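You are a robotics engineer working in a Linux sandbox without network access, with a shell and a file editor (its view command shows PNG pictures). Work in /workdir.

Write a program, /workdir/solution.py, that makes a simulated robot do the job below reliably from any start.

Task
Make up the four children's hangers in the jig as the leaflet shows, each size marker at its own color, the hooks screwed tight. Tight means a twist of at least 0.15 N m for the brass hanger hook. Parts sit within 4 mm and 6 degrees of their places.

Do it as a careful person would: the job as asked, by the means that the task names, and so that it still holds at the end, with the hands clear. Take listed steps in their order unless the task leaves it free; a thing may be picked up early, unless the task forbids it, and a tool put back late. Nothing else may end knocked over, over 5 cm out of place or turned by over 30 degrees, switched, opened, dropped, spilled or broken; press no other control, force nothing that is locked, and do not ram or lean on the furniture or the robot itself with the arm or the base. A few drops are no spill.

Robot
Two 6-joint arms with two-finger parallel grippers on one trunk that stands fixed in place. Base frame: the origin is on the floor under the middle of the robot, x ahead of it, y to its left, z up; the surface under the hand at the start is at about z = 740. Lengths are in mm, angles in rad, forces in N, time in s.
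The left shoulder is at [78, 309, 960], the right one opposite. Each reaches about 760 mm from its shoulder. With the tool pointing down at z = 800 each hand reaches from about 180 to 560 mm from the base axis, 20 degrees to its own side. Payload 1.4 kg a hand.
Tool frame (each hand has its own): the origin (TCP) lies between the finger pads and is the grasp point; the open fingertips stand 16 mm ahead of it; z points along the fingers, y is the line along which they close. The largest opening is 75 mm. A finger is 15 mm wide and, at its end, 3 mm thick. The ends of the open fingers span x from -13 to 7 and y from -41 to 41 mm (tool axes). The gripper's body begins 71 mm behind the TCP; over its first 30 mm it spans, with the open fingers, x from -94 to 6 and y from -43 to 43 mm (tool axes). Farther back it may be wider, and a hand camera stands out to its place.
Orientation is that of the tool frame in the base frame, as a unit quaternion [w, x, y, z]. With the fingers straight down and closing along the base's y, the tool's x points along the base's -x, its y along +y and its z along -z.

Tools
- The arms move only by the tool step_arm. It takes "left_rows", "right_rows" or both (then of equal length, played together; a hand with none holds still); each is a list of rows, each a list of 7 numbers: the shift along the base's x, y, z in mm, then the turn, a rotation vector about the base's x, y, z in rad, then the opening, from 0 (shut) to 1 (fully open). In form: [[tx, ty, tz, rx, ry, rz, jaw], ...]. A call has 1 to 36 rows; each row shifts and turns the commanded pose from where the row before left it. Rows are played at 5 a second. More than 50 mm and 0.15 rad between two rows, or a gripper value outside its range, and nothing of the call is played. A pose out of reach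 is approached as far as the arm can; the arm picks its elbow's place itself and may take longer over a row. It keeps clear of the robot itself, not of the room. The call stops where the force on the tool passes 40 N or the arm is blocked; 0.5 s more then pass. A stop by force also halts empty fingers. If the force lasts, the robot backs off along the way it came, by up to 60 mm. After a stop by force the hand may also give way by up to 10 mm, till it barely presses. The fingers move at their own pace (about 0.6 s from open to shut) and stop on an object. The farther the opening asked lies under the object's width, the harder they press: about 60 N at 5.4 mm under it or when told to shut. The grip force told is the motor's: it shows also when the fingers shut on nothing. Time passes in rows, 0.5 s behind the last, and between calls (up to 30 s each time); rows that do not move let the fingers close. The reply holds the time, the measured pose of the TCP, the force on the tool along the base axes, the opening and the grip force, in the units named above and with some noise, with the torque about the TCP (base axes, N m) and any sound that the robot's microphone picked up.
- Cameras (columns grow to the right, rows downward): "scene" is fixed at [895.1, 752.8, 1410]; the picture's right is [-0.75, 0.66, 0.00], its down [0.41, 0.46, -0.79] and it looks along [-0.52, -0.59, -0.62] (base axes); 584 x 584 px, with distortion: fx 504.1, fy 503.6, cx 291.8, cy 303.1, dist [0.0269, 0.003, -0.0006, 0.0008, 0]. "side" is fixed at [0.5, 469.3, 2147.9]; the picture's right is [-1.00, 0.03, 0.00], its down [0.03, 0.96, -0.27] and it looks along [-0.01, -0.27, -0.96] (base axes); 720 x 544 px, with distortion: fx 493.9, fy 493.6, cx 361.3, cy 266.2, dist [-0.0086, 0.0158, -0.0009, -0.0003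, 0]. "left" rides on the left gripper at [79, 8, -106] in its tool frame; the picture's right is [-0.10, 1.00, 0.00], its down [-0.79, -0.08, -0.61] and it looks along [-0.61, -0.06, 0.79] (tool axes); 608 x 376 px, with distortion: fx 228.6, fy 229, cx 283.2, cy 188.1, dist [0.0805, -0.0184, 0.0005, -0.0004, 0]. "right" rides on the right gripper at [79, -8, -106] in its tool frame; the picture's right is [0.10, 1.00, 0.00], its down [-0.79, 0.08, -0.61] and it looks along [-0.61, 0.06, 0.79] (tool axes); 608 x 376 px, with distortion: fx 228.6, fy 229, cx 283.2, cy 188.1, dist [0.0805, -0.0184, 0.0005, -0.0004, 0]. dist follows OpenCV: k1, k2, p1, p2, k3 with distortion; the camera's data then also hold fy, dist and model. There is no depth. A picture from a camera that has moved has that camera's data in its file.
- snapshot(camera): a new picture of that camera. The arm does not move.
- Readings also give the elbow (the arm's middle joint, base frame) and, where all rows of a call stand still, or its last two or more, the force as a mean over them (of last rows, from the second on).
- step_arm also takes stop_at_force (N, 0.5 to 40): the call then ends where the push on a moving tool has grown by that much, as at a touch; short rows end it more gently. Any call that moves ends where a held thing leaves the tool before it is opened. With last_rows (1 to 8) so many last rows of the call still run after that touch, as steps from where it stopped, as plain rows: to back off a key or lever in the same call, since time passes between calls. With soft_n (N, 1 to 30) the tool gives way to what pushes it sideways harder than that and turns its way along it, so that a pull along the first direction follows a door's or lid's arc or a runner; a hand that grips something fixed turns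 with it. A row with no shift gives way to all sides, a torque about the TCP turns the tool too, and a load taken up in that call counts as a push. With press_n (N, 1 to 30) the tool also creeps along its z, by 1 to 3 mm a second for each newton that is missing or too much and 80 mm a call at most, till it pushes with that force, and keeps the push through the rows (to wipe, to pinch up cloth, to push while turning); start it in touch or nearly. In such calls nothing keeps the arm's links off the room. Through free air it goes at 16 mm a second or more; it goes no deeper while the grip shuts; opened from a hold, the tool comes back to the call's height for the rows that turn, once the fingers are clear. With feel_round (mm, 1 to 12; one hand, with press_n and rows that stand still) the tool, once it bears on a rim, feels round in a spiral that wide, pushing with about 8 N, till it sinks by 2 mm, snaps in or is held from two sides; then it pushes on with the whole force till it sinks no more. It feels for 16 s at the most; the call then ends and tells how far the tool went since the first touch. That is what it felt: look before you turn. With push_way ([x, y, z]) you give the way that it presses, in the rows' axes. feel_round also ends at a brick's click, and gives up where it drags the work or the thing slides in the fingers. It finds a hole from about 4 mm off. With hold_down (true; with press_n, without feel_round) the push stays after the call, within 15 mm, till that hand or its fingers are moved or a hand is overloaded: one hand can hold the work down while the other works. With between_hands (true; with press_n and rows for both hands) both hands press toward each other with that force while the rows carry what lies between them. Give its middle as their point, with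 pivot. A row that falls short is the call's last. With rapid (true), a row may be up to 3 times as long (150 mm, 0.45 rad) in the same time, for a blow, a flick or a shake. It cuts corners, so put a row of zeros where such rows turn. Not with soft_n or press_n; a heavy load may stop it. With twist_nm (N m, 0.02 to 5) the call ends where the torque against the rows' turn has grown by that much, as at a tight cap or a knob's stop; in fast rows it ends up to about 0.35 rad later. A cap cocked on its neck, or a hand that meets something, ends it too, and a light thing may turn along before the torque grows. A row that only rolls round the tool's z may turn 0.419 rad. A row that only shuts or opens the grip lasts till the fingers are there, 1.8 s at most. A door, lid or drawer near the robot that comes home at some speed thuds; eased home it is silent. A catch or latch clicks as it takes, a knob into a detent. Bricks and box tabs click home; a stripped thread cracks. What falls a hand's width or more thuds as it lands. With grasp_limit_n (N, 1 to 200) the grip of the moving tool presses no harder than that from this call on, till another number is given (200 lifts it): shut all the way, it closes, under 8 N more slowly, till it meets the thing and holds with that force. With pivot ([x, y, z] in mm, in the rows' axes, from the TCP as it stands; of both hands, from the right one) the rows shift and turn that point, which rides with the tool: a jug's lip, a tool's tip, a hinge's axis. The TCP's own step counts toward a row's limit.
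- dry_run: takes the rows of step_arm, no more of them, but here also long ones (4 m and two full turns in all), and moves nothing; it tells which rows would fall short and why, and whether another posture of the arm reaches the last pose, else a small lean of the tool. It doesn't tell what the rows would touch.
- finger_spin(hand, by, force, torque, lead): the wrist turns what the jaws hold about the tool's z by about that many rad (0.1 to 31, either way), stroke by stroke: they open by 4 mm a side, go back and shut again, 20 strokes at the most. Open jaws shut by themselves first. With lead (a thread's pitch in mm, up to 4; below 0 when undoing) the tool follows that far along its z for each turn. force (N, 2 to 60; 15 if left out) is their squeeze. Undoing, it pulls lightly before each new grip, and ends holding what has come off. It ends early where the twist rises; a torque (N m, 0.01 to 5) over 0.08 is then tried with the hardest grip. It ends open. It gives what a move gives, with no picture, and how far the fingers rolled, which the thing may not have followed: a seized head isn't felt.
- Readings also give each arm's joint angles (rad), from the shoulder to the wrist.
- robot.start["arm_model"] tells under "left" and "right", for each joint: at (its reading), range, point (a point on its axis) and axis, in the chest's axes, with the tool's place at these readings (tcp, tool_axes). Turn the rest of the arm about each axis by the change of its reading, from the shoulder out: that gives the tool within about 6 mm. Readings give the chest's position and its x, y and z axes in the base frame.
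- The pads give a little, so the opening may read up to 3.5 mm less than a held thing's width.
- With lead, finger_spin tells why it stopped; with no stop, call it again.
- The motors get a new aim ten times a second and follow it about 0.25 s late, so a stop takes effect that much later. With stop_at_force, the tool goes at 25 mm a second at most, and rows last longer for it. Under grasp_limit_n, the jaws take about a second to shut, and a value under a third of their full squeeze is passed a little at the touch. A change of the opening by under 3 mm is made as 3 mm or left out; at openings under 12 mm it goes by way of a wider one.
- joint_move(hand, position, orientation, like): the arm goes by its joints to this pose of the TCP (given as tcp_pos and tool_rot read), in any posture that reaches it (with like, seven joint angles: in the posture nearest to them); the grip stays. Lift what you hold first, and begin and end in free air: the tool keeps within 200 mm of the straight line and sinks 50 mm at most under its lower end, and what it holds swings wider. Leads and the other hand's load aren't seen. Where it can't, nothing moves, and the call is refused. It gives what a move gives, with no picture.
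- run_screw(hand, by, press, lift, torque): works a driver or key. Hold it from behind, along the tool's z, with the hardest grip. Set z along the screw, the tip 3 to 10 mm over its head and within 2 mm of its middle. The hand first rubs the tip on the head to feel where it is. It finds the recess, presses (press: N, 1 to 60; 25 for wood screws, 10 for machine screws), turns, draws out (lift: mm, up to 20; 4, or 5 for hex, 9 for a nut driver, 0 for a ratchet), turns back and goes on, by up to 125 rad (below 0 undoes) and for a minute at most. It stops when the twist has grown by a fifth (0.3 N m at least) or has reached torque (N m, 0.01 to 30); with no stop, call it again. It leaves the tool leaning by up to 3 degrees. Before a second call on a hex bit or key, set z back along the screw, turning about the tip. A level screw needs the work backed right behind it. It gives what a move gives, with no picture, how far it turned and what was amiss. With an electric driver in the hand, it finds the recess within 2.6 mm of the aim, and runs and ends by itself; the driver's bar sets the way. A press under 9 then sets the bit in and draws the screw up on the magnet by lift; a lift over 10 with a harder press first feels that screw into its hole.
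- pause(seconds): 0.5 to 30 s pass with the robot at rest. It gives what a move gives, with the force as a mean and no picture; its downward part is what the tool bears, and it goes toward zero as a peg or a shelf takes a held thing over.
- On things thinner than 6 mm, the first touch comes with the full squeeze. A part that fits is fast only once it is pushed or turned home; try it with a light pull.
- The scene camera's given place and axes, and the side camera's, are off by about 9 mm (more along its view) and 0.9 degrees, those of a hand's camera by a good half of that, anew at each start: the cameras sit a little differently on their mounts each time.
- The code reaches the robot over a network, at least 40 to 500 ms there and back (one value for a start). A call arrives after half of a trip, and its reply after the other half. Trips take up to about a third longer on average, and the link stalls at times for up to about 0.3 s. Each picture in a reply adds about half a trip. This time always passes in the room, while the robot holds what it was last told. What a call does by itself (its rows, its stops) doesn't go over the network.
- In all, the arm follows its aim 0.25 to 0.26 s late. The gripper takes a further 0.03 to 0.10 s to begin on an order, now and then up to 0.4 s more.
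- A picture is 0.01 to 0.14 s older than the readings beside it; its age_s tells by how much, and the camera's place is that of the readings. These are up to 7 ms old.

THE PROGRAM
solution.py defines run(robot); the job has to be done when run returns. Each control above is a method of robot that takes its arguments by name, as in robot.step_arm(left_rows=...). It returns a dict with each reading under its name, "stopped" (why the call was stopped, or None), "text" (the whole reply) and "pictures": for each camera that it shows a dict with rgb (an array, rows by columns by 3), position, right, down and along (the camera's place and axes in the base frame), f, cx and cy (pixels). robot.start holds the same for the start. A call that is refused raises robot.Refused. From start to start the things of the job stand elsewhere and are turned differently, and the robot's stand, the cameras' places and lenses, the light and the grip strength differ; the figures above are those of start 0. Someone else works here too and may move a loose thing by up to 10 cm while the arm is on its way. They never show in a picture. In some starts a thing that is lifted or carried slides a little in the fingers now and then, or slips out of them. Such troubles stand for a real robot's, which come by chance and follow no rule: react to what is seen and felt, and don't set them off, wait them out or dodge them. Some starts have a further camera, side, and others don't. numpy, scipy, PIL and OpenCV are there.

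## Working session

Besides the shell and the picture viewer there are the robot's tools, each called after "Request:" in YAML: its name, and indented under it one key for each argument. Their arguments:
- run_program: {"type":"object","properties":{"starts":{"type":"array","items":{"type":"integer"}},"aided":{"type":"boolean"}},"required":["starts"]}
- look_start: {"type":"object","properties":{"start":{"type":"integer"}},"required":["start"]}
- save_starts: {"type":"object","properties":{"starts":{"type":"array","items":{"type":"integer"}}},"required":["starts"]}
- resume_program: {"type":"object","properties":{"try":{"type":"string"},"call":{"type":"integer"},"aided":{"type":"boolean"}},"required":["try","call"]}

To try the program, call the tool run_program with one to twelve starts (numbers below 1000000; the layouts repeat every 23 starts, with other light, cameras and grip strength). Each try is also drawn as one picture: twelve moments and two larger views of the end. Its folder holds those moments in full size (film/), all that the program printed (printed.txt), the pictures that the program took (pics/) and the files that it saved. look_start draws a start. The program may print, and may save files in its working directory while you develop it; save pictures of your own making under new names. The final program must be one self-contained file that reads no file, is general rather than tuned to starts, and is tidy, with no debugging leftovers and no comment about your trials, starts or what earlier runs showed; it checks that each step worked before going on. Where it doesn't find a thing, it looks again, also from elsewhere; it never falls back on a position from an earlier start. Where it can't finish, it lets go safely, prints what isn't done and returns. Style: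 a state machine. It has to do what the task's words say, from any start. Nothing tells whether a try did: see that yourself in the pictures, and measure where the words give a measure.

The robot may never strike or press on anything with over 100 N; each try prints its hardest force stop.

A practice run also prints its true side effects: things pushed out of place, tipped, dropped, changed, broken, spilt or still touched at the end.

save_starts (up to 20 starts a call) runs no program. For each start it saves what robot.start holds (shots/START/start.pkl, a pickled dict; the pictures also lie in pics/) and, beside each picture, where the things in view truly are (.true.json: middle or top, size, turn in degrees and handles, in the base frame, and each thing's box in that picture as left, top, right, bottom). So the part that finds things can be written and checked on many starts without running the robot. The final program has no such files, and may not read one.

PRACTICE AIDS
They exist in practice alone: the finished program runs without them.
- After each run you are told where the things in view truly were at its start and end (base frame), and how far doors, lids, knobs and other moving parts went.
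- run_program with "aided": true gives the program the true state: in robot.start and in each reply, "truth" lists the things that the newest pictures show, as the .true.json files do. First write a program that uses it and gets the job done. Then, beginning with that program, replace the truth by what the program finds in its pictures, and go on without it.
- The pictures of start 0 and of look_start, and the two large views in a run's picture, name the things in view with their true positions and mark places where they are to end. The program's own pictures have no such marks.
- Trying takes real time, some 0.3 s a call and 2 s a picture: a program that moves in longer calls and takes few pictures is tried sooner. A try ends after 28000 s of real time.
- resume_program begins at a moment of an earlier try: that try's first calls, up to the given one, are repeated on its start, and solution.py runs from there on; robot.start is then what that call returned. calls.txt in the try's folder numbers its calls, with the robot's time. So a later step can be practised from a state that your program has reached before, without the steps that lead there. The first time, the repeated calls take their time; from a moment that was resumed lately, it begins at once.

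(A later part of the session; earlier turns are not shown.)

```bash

def draw_jig(arm, goal):
    """Take the jig by a pair of its walls and slide it over the table."""
    world, options = arm.world, []
    start, obstacles = world.fixture("jig"), world.solids(["jig"])
    for x, y, side, pitch in itertools.product(SLOTS, (0, -20, 20), (1, -1), (0, 10, 20, 30)):
        local = pad_at(np.array([x, y, JIG_TOP - 12]), tool_axes(side * math.pi / 2, pitch * DEG), 16)
        effort = max(strain(arm, blend(start, goal, share) @ local) for share in (0, 0.5, 1))
        options.append((abs(x) / 40 + abs(y) / 40 + pitch / 10 + effort, local))
    local = cheapest(options, lambda local: max(crowding(arm, frame @ local, 42.0, obstacles) for frame in (start, goal)))
    if local is None:
        raise Setback("the jig cannot be reached")
    arm.jaws(42.0)
    arm.travel(shifted(start @ local, EZ * 45))
    if arm.observe().seen.get("jig", 0) < 0.3:
        raise Setback("the jig is not where it was")
    descend(arm, world.fixture("jig") @ local, 34.0)
    arm.shut(70)
    if abs(arm.opening - WALLS) > 4:
        raise Setback("the fingers missed the jig")
    length, angle = apart(start, goal)
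    count, lead = math.ceil(max(length / 14, angle / (4 * DEG))), np.r_[0, 0, 2.0, 0, 0, 0]
    for step in range(1, count + 10):
        wanted = arm.as_read(blend(start, goal, min(1.0, step / count)) @ local)
        if arm.follow([pose(wanted[:3, 3] + lead[:3], turn(lead[3:]) @ wanted[:3, :3])], 6.0, rest=1):
            break
        behind = np.r_[wanted[:3, 3] - arm.read[:3, 3], turn_vector(wanted[:3, :3] @ arm.read[:3, :3].T)]
        trace("  drag", step, behind / [1, 1, 1, DEG, DEG, DEG], lead / [1, 1, 1, DEG, DEG, DEG], arm.force, arm.moment)
        if step >= count and norm(behind[:2]) < 6 and abs(behind[5]) < 3 * DEG:
            break
        lead += 0.45 * behind
        lead *= np.repeat([min(1.0, 90 / norm(lead[:3])), min(1.0, 0.7 / norm(lead[3:]))], 3)
    arm.follow([arm.read], 15.0, rest=2)
    frame = arm.tool @ inverse(local)
    world.rig.place("jig", SHAPES["jig"], (frame[0, 3], frame[1, 3], heading(frame[:3, 0])), Rig.PLACE / 2)
    arm.jaws(42.0)
    back_off(arm, 45.0)


def find_jig_again(arm):
    """Measure the jig where it is believed to be, or else search round there."""
    world = arm.world
    before = world.fixture("jig")
    views = look_round(arm, before[:3, 3] + EZ * 20, 270.0, (-55, 0, 50))
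    trace("jig seen", [view.seen for view in views], show(before, world.fixture("jig")))
    if views and np.median([view.seen.get("jig", 0) for view in views]) > 0.38:
        return
    if not find_fixture(world, "jig", views, (before[1, 3] - 150, before[1, 3] + 150)):
        raise Setback("the jig is not to be seen")
    x, y, yaw = world.rig.values[world.rig.fixtures["jig"]]
    world.rig.place("jig", SHAPES["jig"], (x, y, heading(before[:3, 0]) + wrap(yaw - heading(before[:3, 0]), math.pi)), Rig.PLACE / 5)
    for view in views:
        world.learn(view)
E
cat > src/l_mount.py <<'E'


# ======================================================================================
# Putting a hanger together
# ======================================================================================

# Heights of the parts' origins over the body's foot when they are home.
SEATS = {"body": 0.0, "ring": BODY_TOP + 4.2, **dict.fromkeys(COLOURS, BODY_TOP + 16.7), "hook": BODY_TOP + 24.8}
HOPS = [(0, 0)] + [tuple(level(angle * DEG)[:2] * radius) for radius, angles in (
    (2.0, (0, 180, 60, 240, 120, 300)), (3.7, (0, 180, 30, 210, 150, 330, 90, 270, 60, 240, 120, 300))) for angle in angles]
TWIST = 0.3
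IN_SLOT = np.array([4, 4, 2, 3 * DEG, 3 * DEG, 2 * DEG])


def hanger(world, slot, count=4):
    """The lowest parts of a hanger as one shape, and its pose."""
    parts = world.stack(slot)[:count]
    frame = parts[0].pose
    return Group([(part.shape, inverse(frame) @ part.pose) for part in parts]), frame


def measure_hanger(world, slot, views, spread=IN_SLOT, spans=WIDE_SPANS):
    """Move a hanger to where the views show it. Gives the share of its edges that agree."""
    parts, (shape, before) = world.stack(slot), hanger(world, slot)
    frame, agreed = max((fit(shape, before, views, spread, world.solids(parts), some) for some in (spans, spans[-3:])), key=lambda r: r[1] or 0)
    if (agreed or 0) > 0.35:
        for part in parts:
            part.put(frame @ inverse(before) @ part.pose)
    trace("  hanger", slot, agreed, "moved", apply(frame, EZ * STUD_TOP) - apply(before, EZ * STUD_TOP), "off", slot_error(world, slot) / [1, 1, 1, DEG, DEG, DEG])
    return agreed or 0.0


def slot_error(world, slot):
    """How the hanger is off its place, at the height of the stud's tip."""
    body = world.stack(slot)[0].pose
    place = max(slot_poses(world, slot), key=lambda frame: frame[:3, 0] @ body[:3, 0])
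    return difference(place @ pose(EZ * STUD_TOP), body @ pose(EZ * STUD_TOP))


def look_at_hanger(arm, slot, sides=(-55, 0, 55)):
    return look_round(arm, apply(slot_poses(arm.world, slot)[0], EZ * 70), 185.0, sides)


def hold_over(arm, slot, height):
    """Bring the held part over its place and measure it there. Gives the pose at which it is to meet that place."""
    world, kind = arm.world, arm.held.kind
    tool = mounting_pose(arm, kind, arm.hold, slot)
    if tool is None:
        raise Setback("the %s cannot be brought to its place as it is held" % kind)
    base = world.fixture("jig") if kind == "body" else world.stack(slot)[0].pose
    local = inverse(base) @ tool @ arm.hold
    arm.travel(shifted(tool, EZ * height))
    view = look_at_load(arm)
    if view.seen.get("jig", 1) < 0.25:
        raise Setback("the jig is not where it was")
    if kind != "body" and measure_hanger(world, slot, [view], IN_SLOT / 8, (3, 2, 2)) < 0.3:
        raise Setback("the hanger is not where it was")
    return (world.fixture("jig") if kind == "body" else world.stack(slot)[0].pose) @ local @ inverse(arm.hold)


def hop_to(arm, tool, hop, height):
    """Stand still over a pose, off it by so much toward the camera and to the side."""
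    toward = unit(tool[:3, 0] * (1, 1, 0))
    above = shifted(tool, toward * hop[0] + np.cross(EZ, toward) * hop[1] + EZ * height)
    arm.line(above)
    arm.settle(above, 0.45)


def sink(arm, tool, depth):
    """Aim so far under the pose. Gives how far under it the hand has got."""
    arm.push(EZ * (tool[2, 3] - depth - arm.aim[2, 3]), 3.0, rest=1)
    return tool[2, 3] - arm.tool[2, 3]


def lower_into_slot(arm, tool):
    near = shifted(tool, EZ * 4)
    arm.line(near, 5.0)
    arm.settle(near, 0.5, 3)
    depth = sink(arm, tool, 2.0)
    trace("  seated", arm.tool[:3, 3] - tool[:3, 3], arm.force)
    return depth


def seat_body(arm, slot):
    tool = hold_over(arm, slot, 48.0)
    for aside in (0, 2, -2, 4, -4):
        hop_to(arm, tool, (0, aside), 31.0)
        if sink(arm, tool, -18.0) > -22.0:
            lower_into_slot(arm, tool)
            let_go(arm, "jig", slot)
            return back_off(arm, 50.0)
        arm.push(EZ * 13)
    raise Setback("the body does not go into its slot")


def thread_disc(arm, slot):
    """Feel for the stud with the disc's hole, and slide the disc down it."""
    kind = arm.held.kind
    for hops in (HOPS[:7], HOPS):
        tool = hold_over(arm, slot, 32.0)
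        for hop in hops:
            hop_to(arm, tool, hop, 2.5)
            first = sink(arm, tool, 4.0)
            second = sink(arm, tool, 7.0) if first > 0.8 else first
            trace("  hop", np.array(hop), first, second, arm.tool[:2, 3] - tool[:2, 3], arm.force)
            if second - first > 1.5 and second > 3.5:
                sink(arm, tool, STUD_TOP + SHAPES[kind].high[2] - SEATS[kind] - 0.5)
                trace("  down", arm.tool[:3, 3] - tool[:3, 3], arm.force)
                let_go(arm, "jig", slot, 12.0)
                return back_off(arm)
            sink(arm, tool, -4.0)
        sink(arm, tool, -15.0)
    raise Setback("the %s does not go onto the stud" % kind)


def lifts_hanger(arm, slot):
    """Raise the held hook a little and see whether the hanger comes along, as it does once the thread has taken."""
    world, low = arm.world, arm.tool[2, 3]
    arm.push(EZ * (low + 9.5 - arm.aim[2, 3]), 4.0, rest=1)
    rise, view, (shape, frame) = arm.tool[2, 3] - low, arm.observe(), hanger(world, slot)
    spread = np.array([0.7, 0.7, 0.7, 1.5 * DEG, 1.5 * DEG, DEG])
    left, lifted = (fit(shape, shifted(frame, EZ * z), [view], spread, world.solids(world.stack(slot)), (2.5, 2, 2))[1] or 0 for z in (0, rise))
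    trace("  lift test", rise, left, lifted)
    return lifted > max(left, 0.3)


def start_hook(arm, slot):
    """Set the hook's nut on the stud and turn it until the thread holds it."""
    world = arm.world
    for hops in (HOPS[:3], HOPS[:7], HOPS[7:15]):
        tool = hold_over(arm, slot, 14.0)
        tip = apply(tool, arm.hold[:3, 3])
        for hop in hops:
            hop_to(arm, tool, np.array(hop) * 1.3, 3.0)
            depth = sink(arm, tool, 5.0)
            trace("  hop", np.array(hop), depth, apply(arm.tool, arm.hold[:3, 3]) - tip, arm.force)
            if lifts_hanger(arm, slot):
                sink(arm, tool, depth + 2.0)
                arm.spin(tip, -130 * DEG, -0.4)
                part = arm.held
                let_go(arm, "jig", slot, 22.0)
                body = world.stack(slot)[0].pose
                return part.put(body @ flat_pose(0, 0, STUD_TOP - 1.5, heading(body[:3, :3].T @ part.pose[:3, 0])))
        sink(arm, tool, -12.0)
    raise Setback("the hook's thread does not take")


def tighten(arm, point, idle):
    """Turn on in small steps. Tells whether the twist has grown to what is asked."""
    for _ in range(12):
        if arm.room(turned_about(arm.aim, point, turn(-EZ * 3 * DEG))) < 0.03:
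            break
        arm.spin(point, -2.5 * DEG)
        arm.push(np.zeros(3), rest=1)
        trace("   twist", arm.twist(), arm.moment, arm.force)
        if abs(arm.twist()) - idle > TWIST:
            return True
    return False


def screw_hook(arm, slot):
    """Turn the hook home by half turns, gripping its loop anew for each."""
    world, grips = arm.world, list(loop_grips((8,)))
    hook, idle = world.stack(slot)[-1], 0.05
    for stroke in range(24):
        point = hook.pose[:3, 3]
        frame = flat_pose(*point, heading(hook.pose[:3, 0]))
        frame[:3, 3] += apply(hook.pose, EZ * LOOP_CENTRE) - apply(frame, EZ * LOOP_CENTRE)

        def swing(tool):
            return wrap(heading(-tool[:3, 0]) - arm.bearing(point))

        grip = min(grips, key=lambda g: abs(swing(frame @ g.local) - 12 * DEG))
        tool = frame @ grip.local
        if apart(arm.aim, tool)[0] > 12:
            arm.jaws(grip.opening)
            arm.travel(shifted(tool, EZ * 25))
        else:
            arm.jaws(53.0)
            arm.push(EZ * 1.5)
            arm.spin(point, swing(tool) - swing(arm.aim))
        arm.line(tool)
        arm.settle(tool, 0.8, 2)
        arm.shut(SQUEEZE["hook"])
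        if not 1.8 < arm.opening < WIRE + 2.5:
            raise Setback("the fingers missed the hook's loop")
        stopped = arm.spin(point, -88 * DEG - swing(tool), -1.5, twist_nm=0.2)
        hook.tight = bool(stopped) and tighten(arm, point, idle)
        turned = swing(arm.tool) - swing(tool)
        trace("  stroke", stroke, round(swing(tool) / DEG), round(turned / DEG), arm.twist(), arm.moment, arm.force, arm.tool[:3, 3] - tool[:3, 3])
        hook.put(hook.pose @ flat_pose(0, 0, turned / (2 * math.pi), turned))
        if hook.tight:
            arm.follow([arm.read], 5.0)
            arm.jaws(grip.opening)
            return back_off(arm, 30.0)
        idle = idle if stopped else min(0.15, abs(arm.twist()))
    raise Setback("the hook does not get tight")


def measure_on_stud(world, part, views):
    """How far above its seat a ring, marker or hook is; None if the views do not show it on the stud."""
    body, best = world.stack(part.slot)[0].pose, (0.0, None)
    yaw = heading(body[:3, :3].T @ part.pose[:3, 0])
    yaws = yaw + np.arange(0, 360, 20) * DEG if part.kind == "hook" else [yaw]
    spread = np.array([0.8, 0.8, 3, 2 * DEG, 2 * DEG, 10 * DEG])
    for angle, height in itertools.product(yaws, (0, 4)):
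        frame, agreed = fit(part.shape, body @ flat_pose(0, 0, SEATS[part.kind] + height, angle), views, spread, world.solids([part]))
        best = max(best, (agreed or 0, frame), key=lambda result: result[0])
        if best[0] > 0.7:
            break
    trace("  on stud", part.kind, best[0], None if best[1] is None else (inverse(body) @ best[1])[:3, 3] - EZ * SEATS[part.kind])
    if best[0] < 0.35:
        return None
    local = inverse(body) @ best[1]
    part.put(body @ flat_pose(0, 0, local[2, 3], heading(local[:3, 0])))
    return local[2, 3] - SEATS[part.kind]


def straighten(arm, slot):
    """Lift a finished hanger a little by its hook and set it down in the middle of its slot."""
    world = arm.world
    parts = world.stack(slot)
    body, hook = parts[0].pose, parts[-1]
    place = max(slot_poses(world, slot), key=lambda frame: frame[:3, 0] @ body[:3, 0])
    grip = best_grip(arm, hook, list(loop_grips((0, 8, 15))))
    if grip is None:
        raise Setback("the hanger cannot be reached")
    tool = hook.pose @ grip.local
    arm.jaws(grip.opening)
    arm.travel(shifted(tool, EZ * 25))
    arm.observe()
    descend(arm, tool, 16.0)
    arm.shut(SQUEEZE["hook"])
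    lower_into_slot(arm, place @ inverse(body) @ arm.tool)
    for part in parts:
        part.put(place @ inverse(body) @ part.pose)
    arm.jaws(grip.opening)
    back_off(arm, 30.0)
E
cat > src/m_job.py <<'E'


# ======================================================================================
# The job, as a state machine
# ======================================================================================

# Each arm first looks at these y from above, then at (y, yaw, pitch, roll) from many sides.
OVERVIEW = {"left": (520, 380, 230), "right": (-200, -60, 60)}
TOUR = {"left": [(480, 70, 0, 0), (480, 30, 20, 20), (400, -20, -12, -15), (200, -70, 5, -10), (60, -45, 25, 0),
                 (200, -10, -12, 18), (200, 60, 5, 0), (300, 0, 30, 0)],
        "right": [(120, 75, 10, 0), (100, 40, 25, 15), (-60, 25, -12, -18), (-100, 75, 0, 0), (-100, 0, 25, 0),
                  (-200, -20, -10, 18), (-150, -70, 5, 0), (-80, -40, 20, -15)]}
FIXTURES = {"jig": ("left", (0, 400)), "rack": ("left", (250, 800)), "mat": ("right", (-400, 150))}
LAYERS = ("body", "ring", "size marker", "hook")
PATIENCE = 14


class Job:
    """Each state does one step, checks it, and returns the next state. A Setback leads to the state `recover`."""

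    def __init__(self, robot):
        self.robot, self.world = robot, World()
        self.left, self.right = (Arm(robot, hand, self.world) for hand in HANDS)
        self.resume = self.survey
        self.kind = self.slot = self.part = None
        self.attempts, self.given_up, self.inspected = collections.Counter(), set(), set()

    def run(self, state):
        while state:
            try:
                state = state()
            except (Setback, self.robot.Refused) as setback:
                print("Setback: %s." % setback)
                self.attempts["setbacks"] += 1
                state = self.recover if self.attempts["setbacks"] < 6 * PATIENCE else None

    def tires_of(self, what, patience=PATIENCE):
        self.attempts[what] += 1
        return self.attempts[what] > patience

    def nearer_arm(self, point):
        return self.left if point[1] > 40 else self.right

    def survey(self):
        """Look the table over with both hand cameras, calibrate the arms on the fixtures, and find the parts."""
        if self.tires_of("survey", 3):
            return self.finish
        world, shift = self.world, 25 * (self.attempts["survey"] - 1)
        own, views = [], {hand: [] for hand in HANDS}
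        for arm in (self.left, self.right):
            arm.jaws(WIDEST)
            sights = [((420, y), 330, (0, 0, 0)) for y in OVERVIEW[arm.hand]] + [((460, y), 290, angles) for y, *angles in TOUR[arm.hand]]
            for (x, y), distance, angles in sights:
                tool = arm.vantage(np.array([x + shift, y, TABLE]), distance + shift, *np.array(angles) * DEG)
                if tool is not None:
                    own += [arm.look()] * (arm.jaw > 0)
                    arm.travel(tool)
                    if arm.jaw > 0:
                        own.append(arm.look())
                        arm.shut(20)
                    views[arm.hand].append(arm.look())
            arm.park()
        every = views["left"] + views["right"]
        for view in own:
            world.rig.learn(view, ["fingers"])
        for name, (hand, within) in FIXTURES.items():
            if not (name in world.rig.fixtures or find_fixture(world, name, views[hand][:3], within) or find_fixture(world, name, views[hand][3:], within)):
                raise Setback("the %s is not to be seen" % name)
        for view in every:
            world.learn(view)
        world.white = {hand: table_hue(views[hand]) for hand in HANDS}
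        world.rig.refresh(every)
        if not read_patches(world, every):
            raise Setback("the colour patches are not to be seen")
        for view in own:
            world.rig.learn(view, ["fingers"])
        for view in every:
            world.learn(view)
        world.rig.refresh(every)
        for y in RACK_SLOTS:
            world.add("body", "rack", world.fixture("rack") @ pose((0, y, PLATE)))
        take_stock(world, [view for view in every if min(view.seen.values(), default=0) > 0.4])
        world.mark_bounds(every)
        self.left.margin = self.right.margin = 0.06
        trace("survey", world.patches, world.edge, [{k: round(q, 2) for k, q in view.seen.items()} for view in every[::4]])
        trace(" | ".join("%s %s %d %.2f" % (part.kind, part.at.round(), tilt_of(part.pose) / DEG, part.grade) for part in world.parts))
        self.resume = self.place_jig
        return self.place_jig

    def place_jig(self):
        if self.attempts["jig"]:
            find_jig_again(self.left)
        goal = better_jig_place(self.world)
        if goal is None or self.tires_of("jig", 5):
            self.resume = self.choose
            return self.choose
        draw_jig(self.left, goal)
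        return self.place_jig

    def needs(self):
        """What is still to be mounted, as (layer, slot), in the leaflet's order and the far slots first."""
        world = self.world
        for layer in range(len(LAYERS)):
            origin = world.fixture("rack")[:3, 3] if layer == 0 else arm_base("left")
            for slot in sorted(range(len(SLOTS)), key=lambda k: -norm(slot_poses(world, k)[0][:3, 3] - origin)):
                stack = world.stack(slot)
                if len(stack) <= layer or not stack[layer].done:
                    yield layer, slot

    def choose(self):
        world = self.world
        need = next((need for need in self.needs() if need[1] not in self.given_up), None)
        if need is None:
            return self.inspect
        layer, self.slot = need
        if self.tires_of(need):
            self.given_up.add(self.slot)
            return self.choose
        self.kind = world.patches[self.slot] if layer == 2 else LAYERS[layer]
        trace("==", self.kind, self.slot, self.attempts[need])
        if len(world.stack(self.slot)) > layer:
            self.part = world.stack(self.slot)[layer]
            return self.check
        goal = slot_poses(world, self.slot)[0][:3, 3] if layer == 0 else arm_base("left")
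        self.part = min(world.loose(self.kind), default=None,
                        key=lambda part: norm(part.at - goal) / 100 + part.trials + 3 * (part.grade < SURE) - 2 * (part is self.part))
        return self.seek if self.part is None else self.fetch

    def seek(self):
        """Look for a missing part: first where one was last lost, then all over the table."""
        world, random = self.world, np.random.default_rng(self.attempts["seek"])
        self.attempts["seek"] += 1
        places = [np.r_[x, y, TABLE] + np.r_[random.uniform(-40, 40, 2), 0] for x in (370, 590) for y in (-260, -80, 90, 270, 480)]
        if world.last_loss is not None:
            near = np.r_[world.last_loss[:2], TABLE]
            places = [near] + sorted(places, key=lambda place: norm(place - near))
        for place in places:
            take_stock(world, look_round(self.nearer_arm(place), place, 270.0, (-45, 0, 45)), [self.kind], place)
            if world.loose(self.kind):
                break
        return self.choose

    def fetch(self):
        """Get the part into the left hand as it is to be mounted, or else bring it a step nearer to that."""
        world, part, slot, left, right = self.world, self.part, self.slot, self.left, self.right
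        handy = upright(part) and norm((part.at - arm_base("left"))[:2]) < 530
        take_stock(world, look_round(left if handy else self.nearer_arm(part.at), part.at), [part.kind], part.at)
        if part not in world.parts:
            return self.choose
        if upright(part):
            grip = best_grip(left, part, mounting_grips(part.kind), lambda g: mounting_pose(left, part.kind, g.hold, slot) is not None)
            if grip:
                pick(left, part, grip)
                return self.mount
        grip = best_grip(right, part, offering_grips(part.kind), lambda g: meeting(right, left, part.kind, g.hold, slot) is not None)
        if grip:
            pick(right, part, grip)
            return self.pass_on
        spots = free_spots(world, part)[:3]
        for arm in sorted((left, right), key=lambda arm: arm is not self.nearer_arm(part.at)):
            grip = best_grip(arm, part, carrying_grips(world, part), lambda g: resting_pose(arm, part, g.hold, g.opening, spots) is not None)
            if grip:
                pick(arm, part, grip)
                set_down(arm, grip.firm)
                return self.choose
        if part.kind == "hook" and rake(self.nearer_arm(part.at), part):
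            return self.choose
        raise Setback("there is no way to take the %s" % part.kind)

    def pass_on(self):
        plan = meeting(self.right, self.left, self.kind, self.right.hold, self.slot)
        if plan is None:
            raise Setback("the %s cannot be passed on as it is held" % self.kind)
        hand_over(self.right, self.left, *plan)
        return self.mount

    def mount(self):
        self.left.make_way(slot_poses(self.world, self.slot)[0][:3, 3])
        {"body": seat_body, "hook": start_hook}.get(self.kind, thread_disc)(self.left, self.slot)
        self.part.grade = 1.0
        return self.screw if self.kind == "hook" else self.check

    def screw(self):
        screw_hook(self.left, self.slot)
        return self.check

    def check(self):
        """Look at the part just mounted. One that is not home counts as loose again; a hook is screwed on."""
        world, part, slot = self.world, self.part, self.slot
        views = look_at_hanger(self.left, slot, (-55, 0, 55) if part.kind in ("body", "hook") else (-45, 45))
        if part.kind == "body":
            seen, error = measure_hanger(world, slot, views) > 0.35, slot_error(world, slot)
            part.done = seen and norm(error[:3]) < 2.5 + 0.4 * part.trials and norm(error[3:]) < 4 * DEG
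        else:
            measure_on_stud(world, part, views)
            measure_hanger(world, slot, views, IN_SLOT / 2)
            height = measure_on_stud(world, part, views)
            seen = height is not None
            part.done = seen and height < 2.5 and (part.tight or part.kind != "hook")
        if not seen:
            world.lose(part, part.at)
        elif not part.done and part.kind == "hook":
            return self.screw
        elif not part.done:
            part.slot, part.trials = None, part.trials + 1
        return self.choose

    def inspect(self):
        """Look at each finished hanger once more, and straighten one that has shifted in its slot."""
        world = self.world
        for slot in set(range(len(SLOTS))) - self.given_up - self.inspected:
            self.part = None
            measure_hanger(world, slot, look_at_hanger(self.left, slot))
            error = slot_error(world, slot)
            if norm(error[:3]) < 2.2 and norm(error[3:]) < 3 * DEG:
                self.inspected.add(slot)
            elif self.tires_of(("inspect", slot), 3):
                self.inspected.add(slot)
                if norm(error[:3]) > 4 or norm(error[3:]) > 6 * DEG:
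                    print("Not done: the hanger at the %s patch does not sit straight." % world.patches[slot])
            else:
                straighten(self.left, slot)
            return self.inspect
        return self.finish

    def free_hands(self):
        """Put down what is held, open what is shut on something, and lift the hands."""
        for arm in (self.right, self.left):
            if arm.held and not self.tires_of(("put down", self.attempts["setbacks"] // 3), 2):
                back_off(arm, 25.0)
                set_down(arm)
            if arm.held:
                self.world.lose(arm.held, arm.tool[:3, 3])
                arm.held = None
            if arm.jaw == 0:
                arm.jaws(arm.opening + 16)
            if arm.clearance(arm.tool, self.world.solids(), enough=25.0) < 25:
                back_off(arm)

    def recover(self):
        if self.part:
            self.part.trials += 1
        self.free_hands()
        if self.resume == self.choose and self.left.observe().seen.get("jig", 1) < 0.3:
            find_jig_again(self.left)
        return self.resume

    def finish(self):
        self.resume = self.finish
        self.free_hands()
        self.right.park()
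        self.left.park()

    def report(self):
        if not self.world.patches:
            return print("Not done: the jig, the rack and the mat were not all found, so nothing was mounted.")
        for layer, slot in self.needs():
            print("Not done: the %s at the %s patch." % (LAYERS[layer], self.world.patches[slot]))
        if not any(self.needs()):
            print("All four hangers are made up.")


def run(robot):
    job = Job(robot)
    job.run(job.survey)
    job.report()
E
python3 - <<'E'
def sub(f,a,b,n=1):
    s=open(f).read(); assert s.count(a)>=1,(f,a); open(f,'w').write(s.replace(a,b,n))
import os; os.chdir('/workdir')
sub('src/a_geom.py','import copy\n','import collections\nimport copy\n')
sub('src/b_shape.py','''def gap(these''','''class Group:
    """Shapes that are fitted to pictures as one; members are (shape, pose) pairs."""

    def __init__(self, members):
        self.members = members
        self.middle = np.mean([apply(frame, shape.middle) for shape, frame in members], 0)

    def edges(self, eye):
        marks = Marks.join([shape.edges(apply(inverse(frame), eye)).moved(frame) for shape, frame in self.members])
        for shape, frame in self.members:
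            marks = marks[~shape.hides(apply(inverse(frame), eye), apply(inverse(frame), marks.at), 1.5)]
        return marks


def gap(these''')
sub('src/e_rig.py','''    def targets(self, view''','''    def refresh(self, views):
        for view in views:
            self.set_view(view, self.values)

    def targets(self, view''')
sub('src/g_world.py','''        self.grade, self.slot, self.trials = grade, None, 0
''','''        self.grade, self.slot, self.trials = grade, None, 0
        self.done = self.tight = False
''')
s=open('src/h_parts.py').read(); a=s.index('def take_stock')
s=s[:a]+'''def take_stock(world, views, kinds=tuple(COUNTS), near=None):
    """Measure the loose parts in these views (near a point) anew, drop those that are gone, and seek missing ones of these kinds."""
    for kind, total in COUNTS.items():
        for part in world.loose(kind):
            showing = [view for view in views if view.shows_well(*part.solid)]
            if showing and (near is None or norm(part.at - near) < 90):
                part.grade, frame = Hunt(world, kind, showing, [part]).measure(part.pose)
                trace("  stock", kind, round(part.grade, 2), part.at, apply(frame, part.shape.middle) - part.at, round(tilt_of(frame) / DEG))
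                if part.grade < PLAUSIBLE:
                    world.lose(part, part.at)
                else:
                    part.put(at_rest(world, kind, frame))
        own = [part for part in world.parts if part.kind == kind]
        missing = total - sum(part.grade > SURE or kind not in kinds for part in own)
        for grade, frame in Hunt(world, kind, views).find(missing) if missing > 0 and views else []:
            own.append(world.add(kind, "rack" if kind == "body" else "mat", at_rest(world, kind, frame), grade))
            trace("  found", kind, round(grade, 2), own[-1].at, round(tilt_of(own[-1].pose) / DEG))
        for part in sorted(own, key=lambda part: -part.grade)[total:]:
            world.parts.remove(part)
'''
open('src/h_parts.py','w').write(s)
sub('src/k_jig.py','''    options = []
    for swing''','''    options, bearable = [], drawback(now[None])[0] - 2
    for swing''')
sub('src/k_jig.py','[pair for pair in zip(costs, places) if pair[0] < drawback(now[None])[0] - 2] if costs.min() < np.inf else []','[pair for pair in zip(costs, places) if pair[0] < bearable]')
sub('src/i_grips.py','SQUEEZE = {"body": 45.0, "hook": 50.0, "ring": 30.0, **dict.fromkeys(COLOURS, 25.0)}','SQUEEZE = {"body": 50.0, "hook": 55.0, "ring": 45.0, **dict.fromkeys(COLOURS, 35.0)}')
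E
cat > exp/rec.py <<'E'


import glob, os, pickle, time, traceback
np.set_printoptions(suppress=True,precision=1,linewidth=400)
def show(a,b): return difference(a,b)/[1,1,1,DEG,DEG,DEG]
def show_in(tool,a,b): return np.r_[tool[:3,:3].T@(b[:3,3]-a[:3,3]),tool[:3,:3].T@turn_vector(b[:3,:3]@a[:3,:3].T)/DEG]
TRACE=[]
def fmt(x):
    if isinstance(x,(float,np.floating)): return '%.2f'%x
    if isinstance(x,dict): return '{'+' '.join(f'{k}:{fmt(v)}' for k,v in x.items())+'}'
    if isinstance(x,(list,tuple)): return '('+' '.join(map(fmt,x))+')'
    return ' '.join(str(x).split()) if isinstance(x,np.ndarray) else str(x)
def trace(*a):
    r=Rec.one
    with open('trace.txt','a') as f: f.write(f'{r.n:4d} '+' '.join(map(fmt,a))+'\n')
class Rec:
    one=None
    def __init__(s,robot):
        Rec.one=s; s.r=robot; s.start=robot.start; s.Refused=robot.Refused; s.n=0; s.t=robot.start.get('t',0); s.log=[]; s.keep(robot.start,'start',{})
    def keep(s,o,name,kw):
        s.log.append(dict(o,call=name,kw=kw,n=s.n,pictures={c:{k:v for k,v in p.items() if k!='rgb'} for c,p in (o.get('pictures') or {}).items()}))
    def __getattr__(s,name):
        def f(**kw):
            s.n+=1; o=getattr(s.r,name)(**kw); s.keep(o,name,kw); s.last=o; s.t=o.get('t',s.t)
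            for line in o.get('text','').split('\n'):
                if any(w in line.lower() for w in ('sound','heard','thud','click','crack')): trace('SOUND',line[:200])
            return o
        return f
    def save(s): pickle.dump(s.log,open('log.pkl','wb'))
def dump(job,name):
    w=job.world; r=job.robot; ix=lambda p: w.parts.index(p) if p in w.parts else None
    os.makedirs('st',exist_ok=True)
    pickle.dump(dict(rig={k:q for k,q in vars(w.rig).items() if k!='shapes'},world={k:q for k,q in vars(w).items() if k not in('rig','arms','parts','keep_out')},
      keep_out=[(s.low,s.high,p) for s,p in w.keep_out],state=name,resume=job.resume.__name__,part=ix(job.part),
      job={k:q for k,q in vars(job).items() if k not in('robot','world','left','right','resume','part')},
      parts=[{k:q for k,q in vars(p).items() if k not in('shape','rig')} for p in w.parts],n=r.n,number=next(View.numbers),
      arms={h:dict({k:q for k,q in vars(a).items() if k not in('robot','world','rig','held')},held=ix(a.held)) for h,a in w.arms.items()}),open(f'st/{r.n:04d}_{name}.pkl','wb'))
def restore(job,f):
    w=job.world; s=pickle.load(open(f,'rb')); vars(w.rig).update(s['rig']); w.rig.shapes={n:SHAPES[n] for n in w.rig.fixtures}; vars(w).update(s['world'])
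    w.keep_out=[(Shape([box(*np.c_[a,b].ravel(),None,200)]),p) for a,b,p in s['keep_out']]
    for d in s['parts']:
        p=Part('ring',w.rig,'mat',np.eye(4),0); vars(p).update(d,shape=SHAPES[d['kind']]); w.parts.append(p)
    for h,d in s['arms'].items(): vars(w.arms[h]).update(d); w.arms[h].held=None if d['held'] is None else w.parts[d['held']]
    vars(job).update(s['job']); job.resume=getattr(job,s['resume']); job.part=None if s['part'] is None else w.parts[s['part']]
    View.numbers=itertools.count(s['number']+1); job.robot.n=s['n']
    return getattr(job,s['state'])
def wrap_states(job,until):
    def wrapped(name,f):
        def g(self):
            if name not in('survey','choose'): dump(self,name)
            trace('STATE',name,round(self.robot.t),'cpu',round(time.process_time()))
            if until(self,name): return None
            try: return f(self)
            except (Setback,self.robot.Refused) as e: trace('SETBACK',e,[fr.name for fr in traceback.extract_tb(e.__traceback__)][2:]); raise
        g.__name__=name; return g
    for name in ('survey','place_jig','choose','seek','fetch','pass_on','mount','screw','check','inspect','recover','finish'):
        setattr(Job,name,wrapped(name,getattr(Job,name)))
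def run(robot):
    robot=Rec(robot); wrap_states(None,UNTIL); job=Job(robot); state=job.survey
    try:
        if robot.t>0: state=restore(job,RESUME)
        BEFORE(job); job.run(state); job.report()
    except Exception: trace(traceback.format_exc()); traceback.print_exc(limit=-2)
    finally: robot.save(); trace('END',round(robot.t),'cpu',round(time.process_time()))
UNTIL=lambda job,name: job.attempts['setbacks']>12
BEFORE=lambda job: None
RESUME=None
E
cat > build.sh <<'E'
#!/bin/bash
# build.sh final          -> solution.py without any debugging
# build.sh ['python line'] -> development build, with the line appended
cd /workdir
if [ "$1" = final ]; then cat src/*.py | grep -v '^ *trace(' > solution.py; else (cat src/*.py exp/rec.py; echo "$1") > solution.py; fi
python3 -m py_compile solution.py
E
./build.sh && wc -l solution.py
```

```text
{'stopped': 'stopped in row 4 (left hand): the torque grew by the amount asked; the commanded pose is now the measured one', 'text': "t: 745.1\nleft_tcp_pos: [455.5, 309.0, 925.3]\nleft_tool_rot: [-0.019, -0.606, 0.795, -0.01]\nleft_ft_force: [2.5, 1.0, 2.6]\nleft_moment: [-0.05, -0.01, 0.0]\nleft_opening: 2.9\nleft_grip_force: 49.9\nleft_joint angles: [-0.14, 0.578, 0.0, 1.304, 1.283, 1.536, 1.164]\nleft_elbow: [222.0, 322.9, 1180.9]\nright_tcp_pos: [236.2, -279.3, 1005.7]\nright_tool_rot: [0.016, 0.004, 1.0, -0.002]\nright_ft_force: [0.0, 0.2, 0.7]\nright_moment: [-0.03, 0.01, 0.02]\nright_opening: 0.0\nright_grip_force: 9.3\nright_joint angles: [0.098, -0.218, 0.0, 1.913, 1.415, 1.576, 0.105]\nright_elbow: [23.0, -304.0, 1218.0]\nleft joints allow a turn about the tool's z of: [3.316, -0.873]\nchest position: [-0.1, -0.0, 960.0]\nchest axes: [[1.0, 0.0, 0.0], [0.0, 1.0, 0.0], [0.0, 0.0, 1.0]]\nstopped in row 4 (left hand): the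 torque grew by the amount asked; the commanded pose is now the measured one", 't': 745.1, 'left_tcp_pos': [455.5, 309.0, 925.3], 'left_tool_rot': [-0.019, -0.606, 0.795, -0.01], 'left_ft_force': [2.5, 1.0, 2.6], 'left_moment': [-0.05, -0.01, 0.0], 'left_opening': 2.9, 'left_grip_force': 49.9, 'left_joint angles': [-0.14, 0.578, 0.0, 1.304, 1.283, 1.536, 1.164], 'left_elbow': [222.0, 322.9, 1180.9], 'right_tcp_pos': [236.2, -279.3, 1005.7], 'right_tool_rot': [0.016, 0.004, 1.0, -0.002], 'right_ft_force': [0.0, 0.2, 0.7], 'right_moment': [-0.03, 0.01, 0.02], 'right_opening': 0.0, 'right_grip_force': 9.3, 'right_joint angles': [0.098, -0.218, 0.0, 1.913, 1.415, 1.576, 0.105], 'right_elbow': [23.0, -304.0, 1218.0], "left joints allow a turn about the tool's z of": [3.316, -0.873], 'chest position': [-0.1, -0.0, 960.0], 'chest axes': [[1.0, 0.0, 0.0], [0.0, 1.0, 0.0], [0.0, 0.0, 1.0]], 'stopped in row 4 (left hand)': 'the torque grew by the amount asked; the commanded pose is now the measured one', 'call': 'step_arm', 'tag': ''}
2592 solution.py
```

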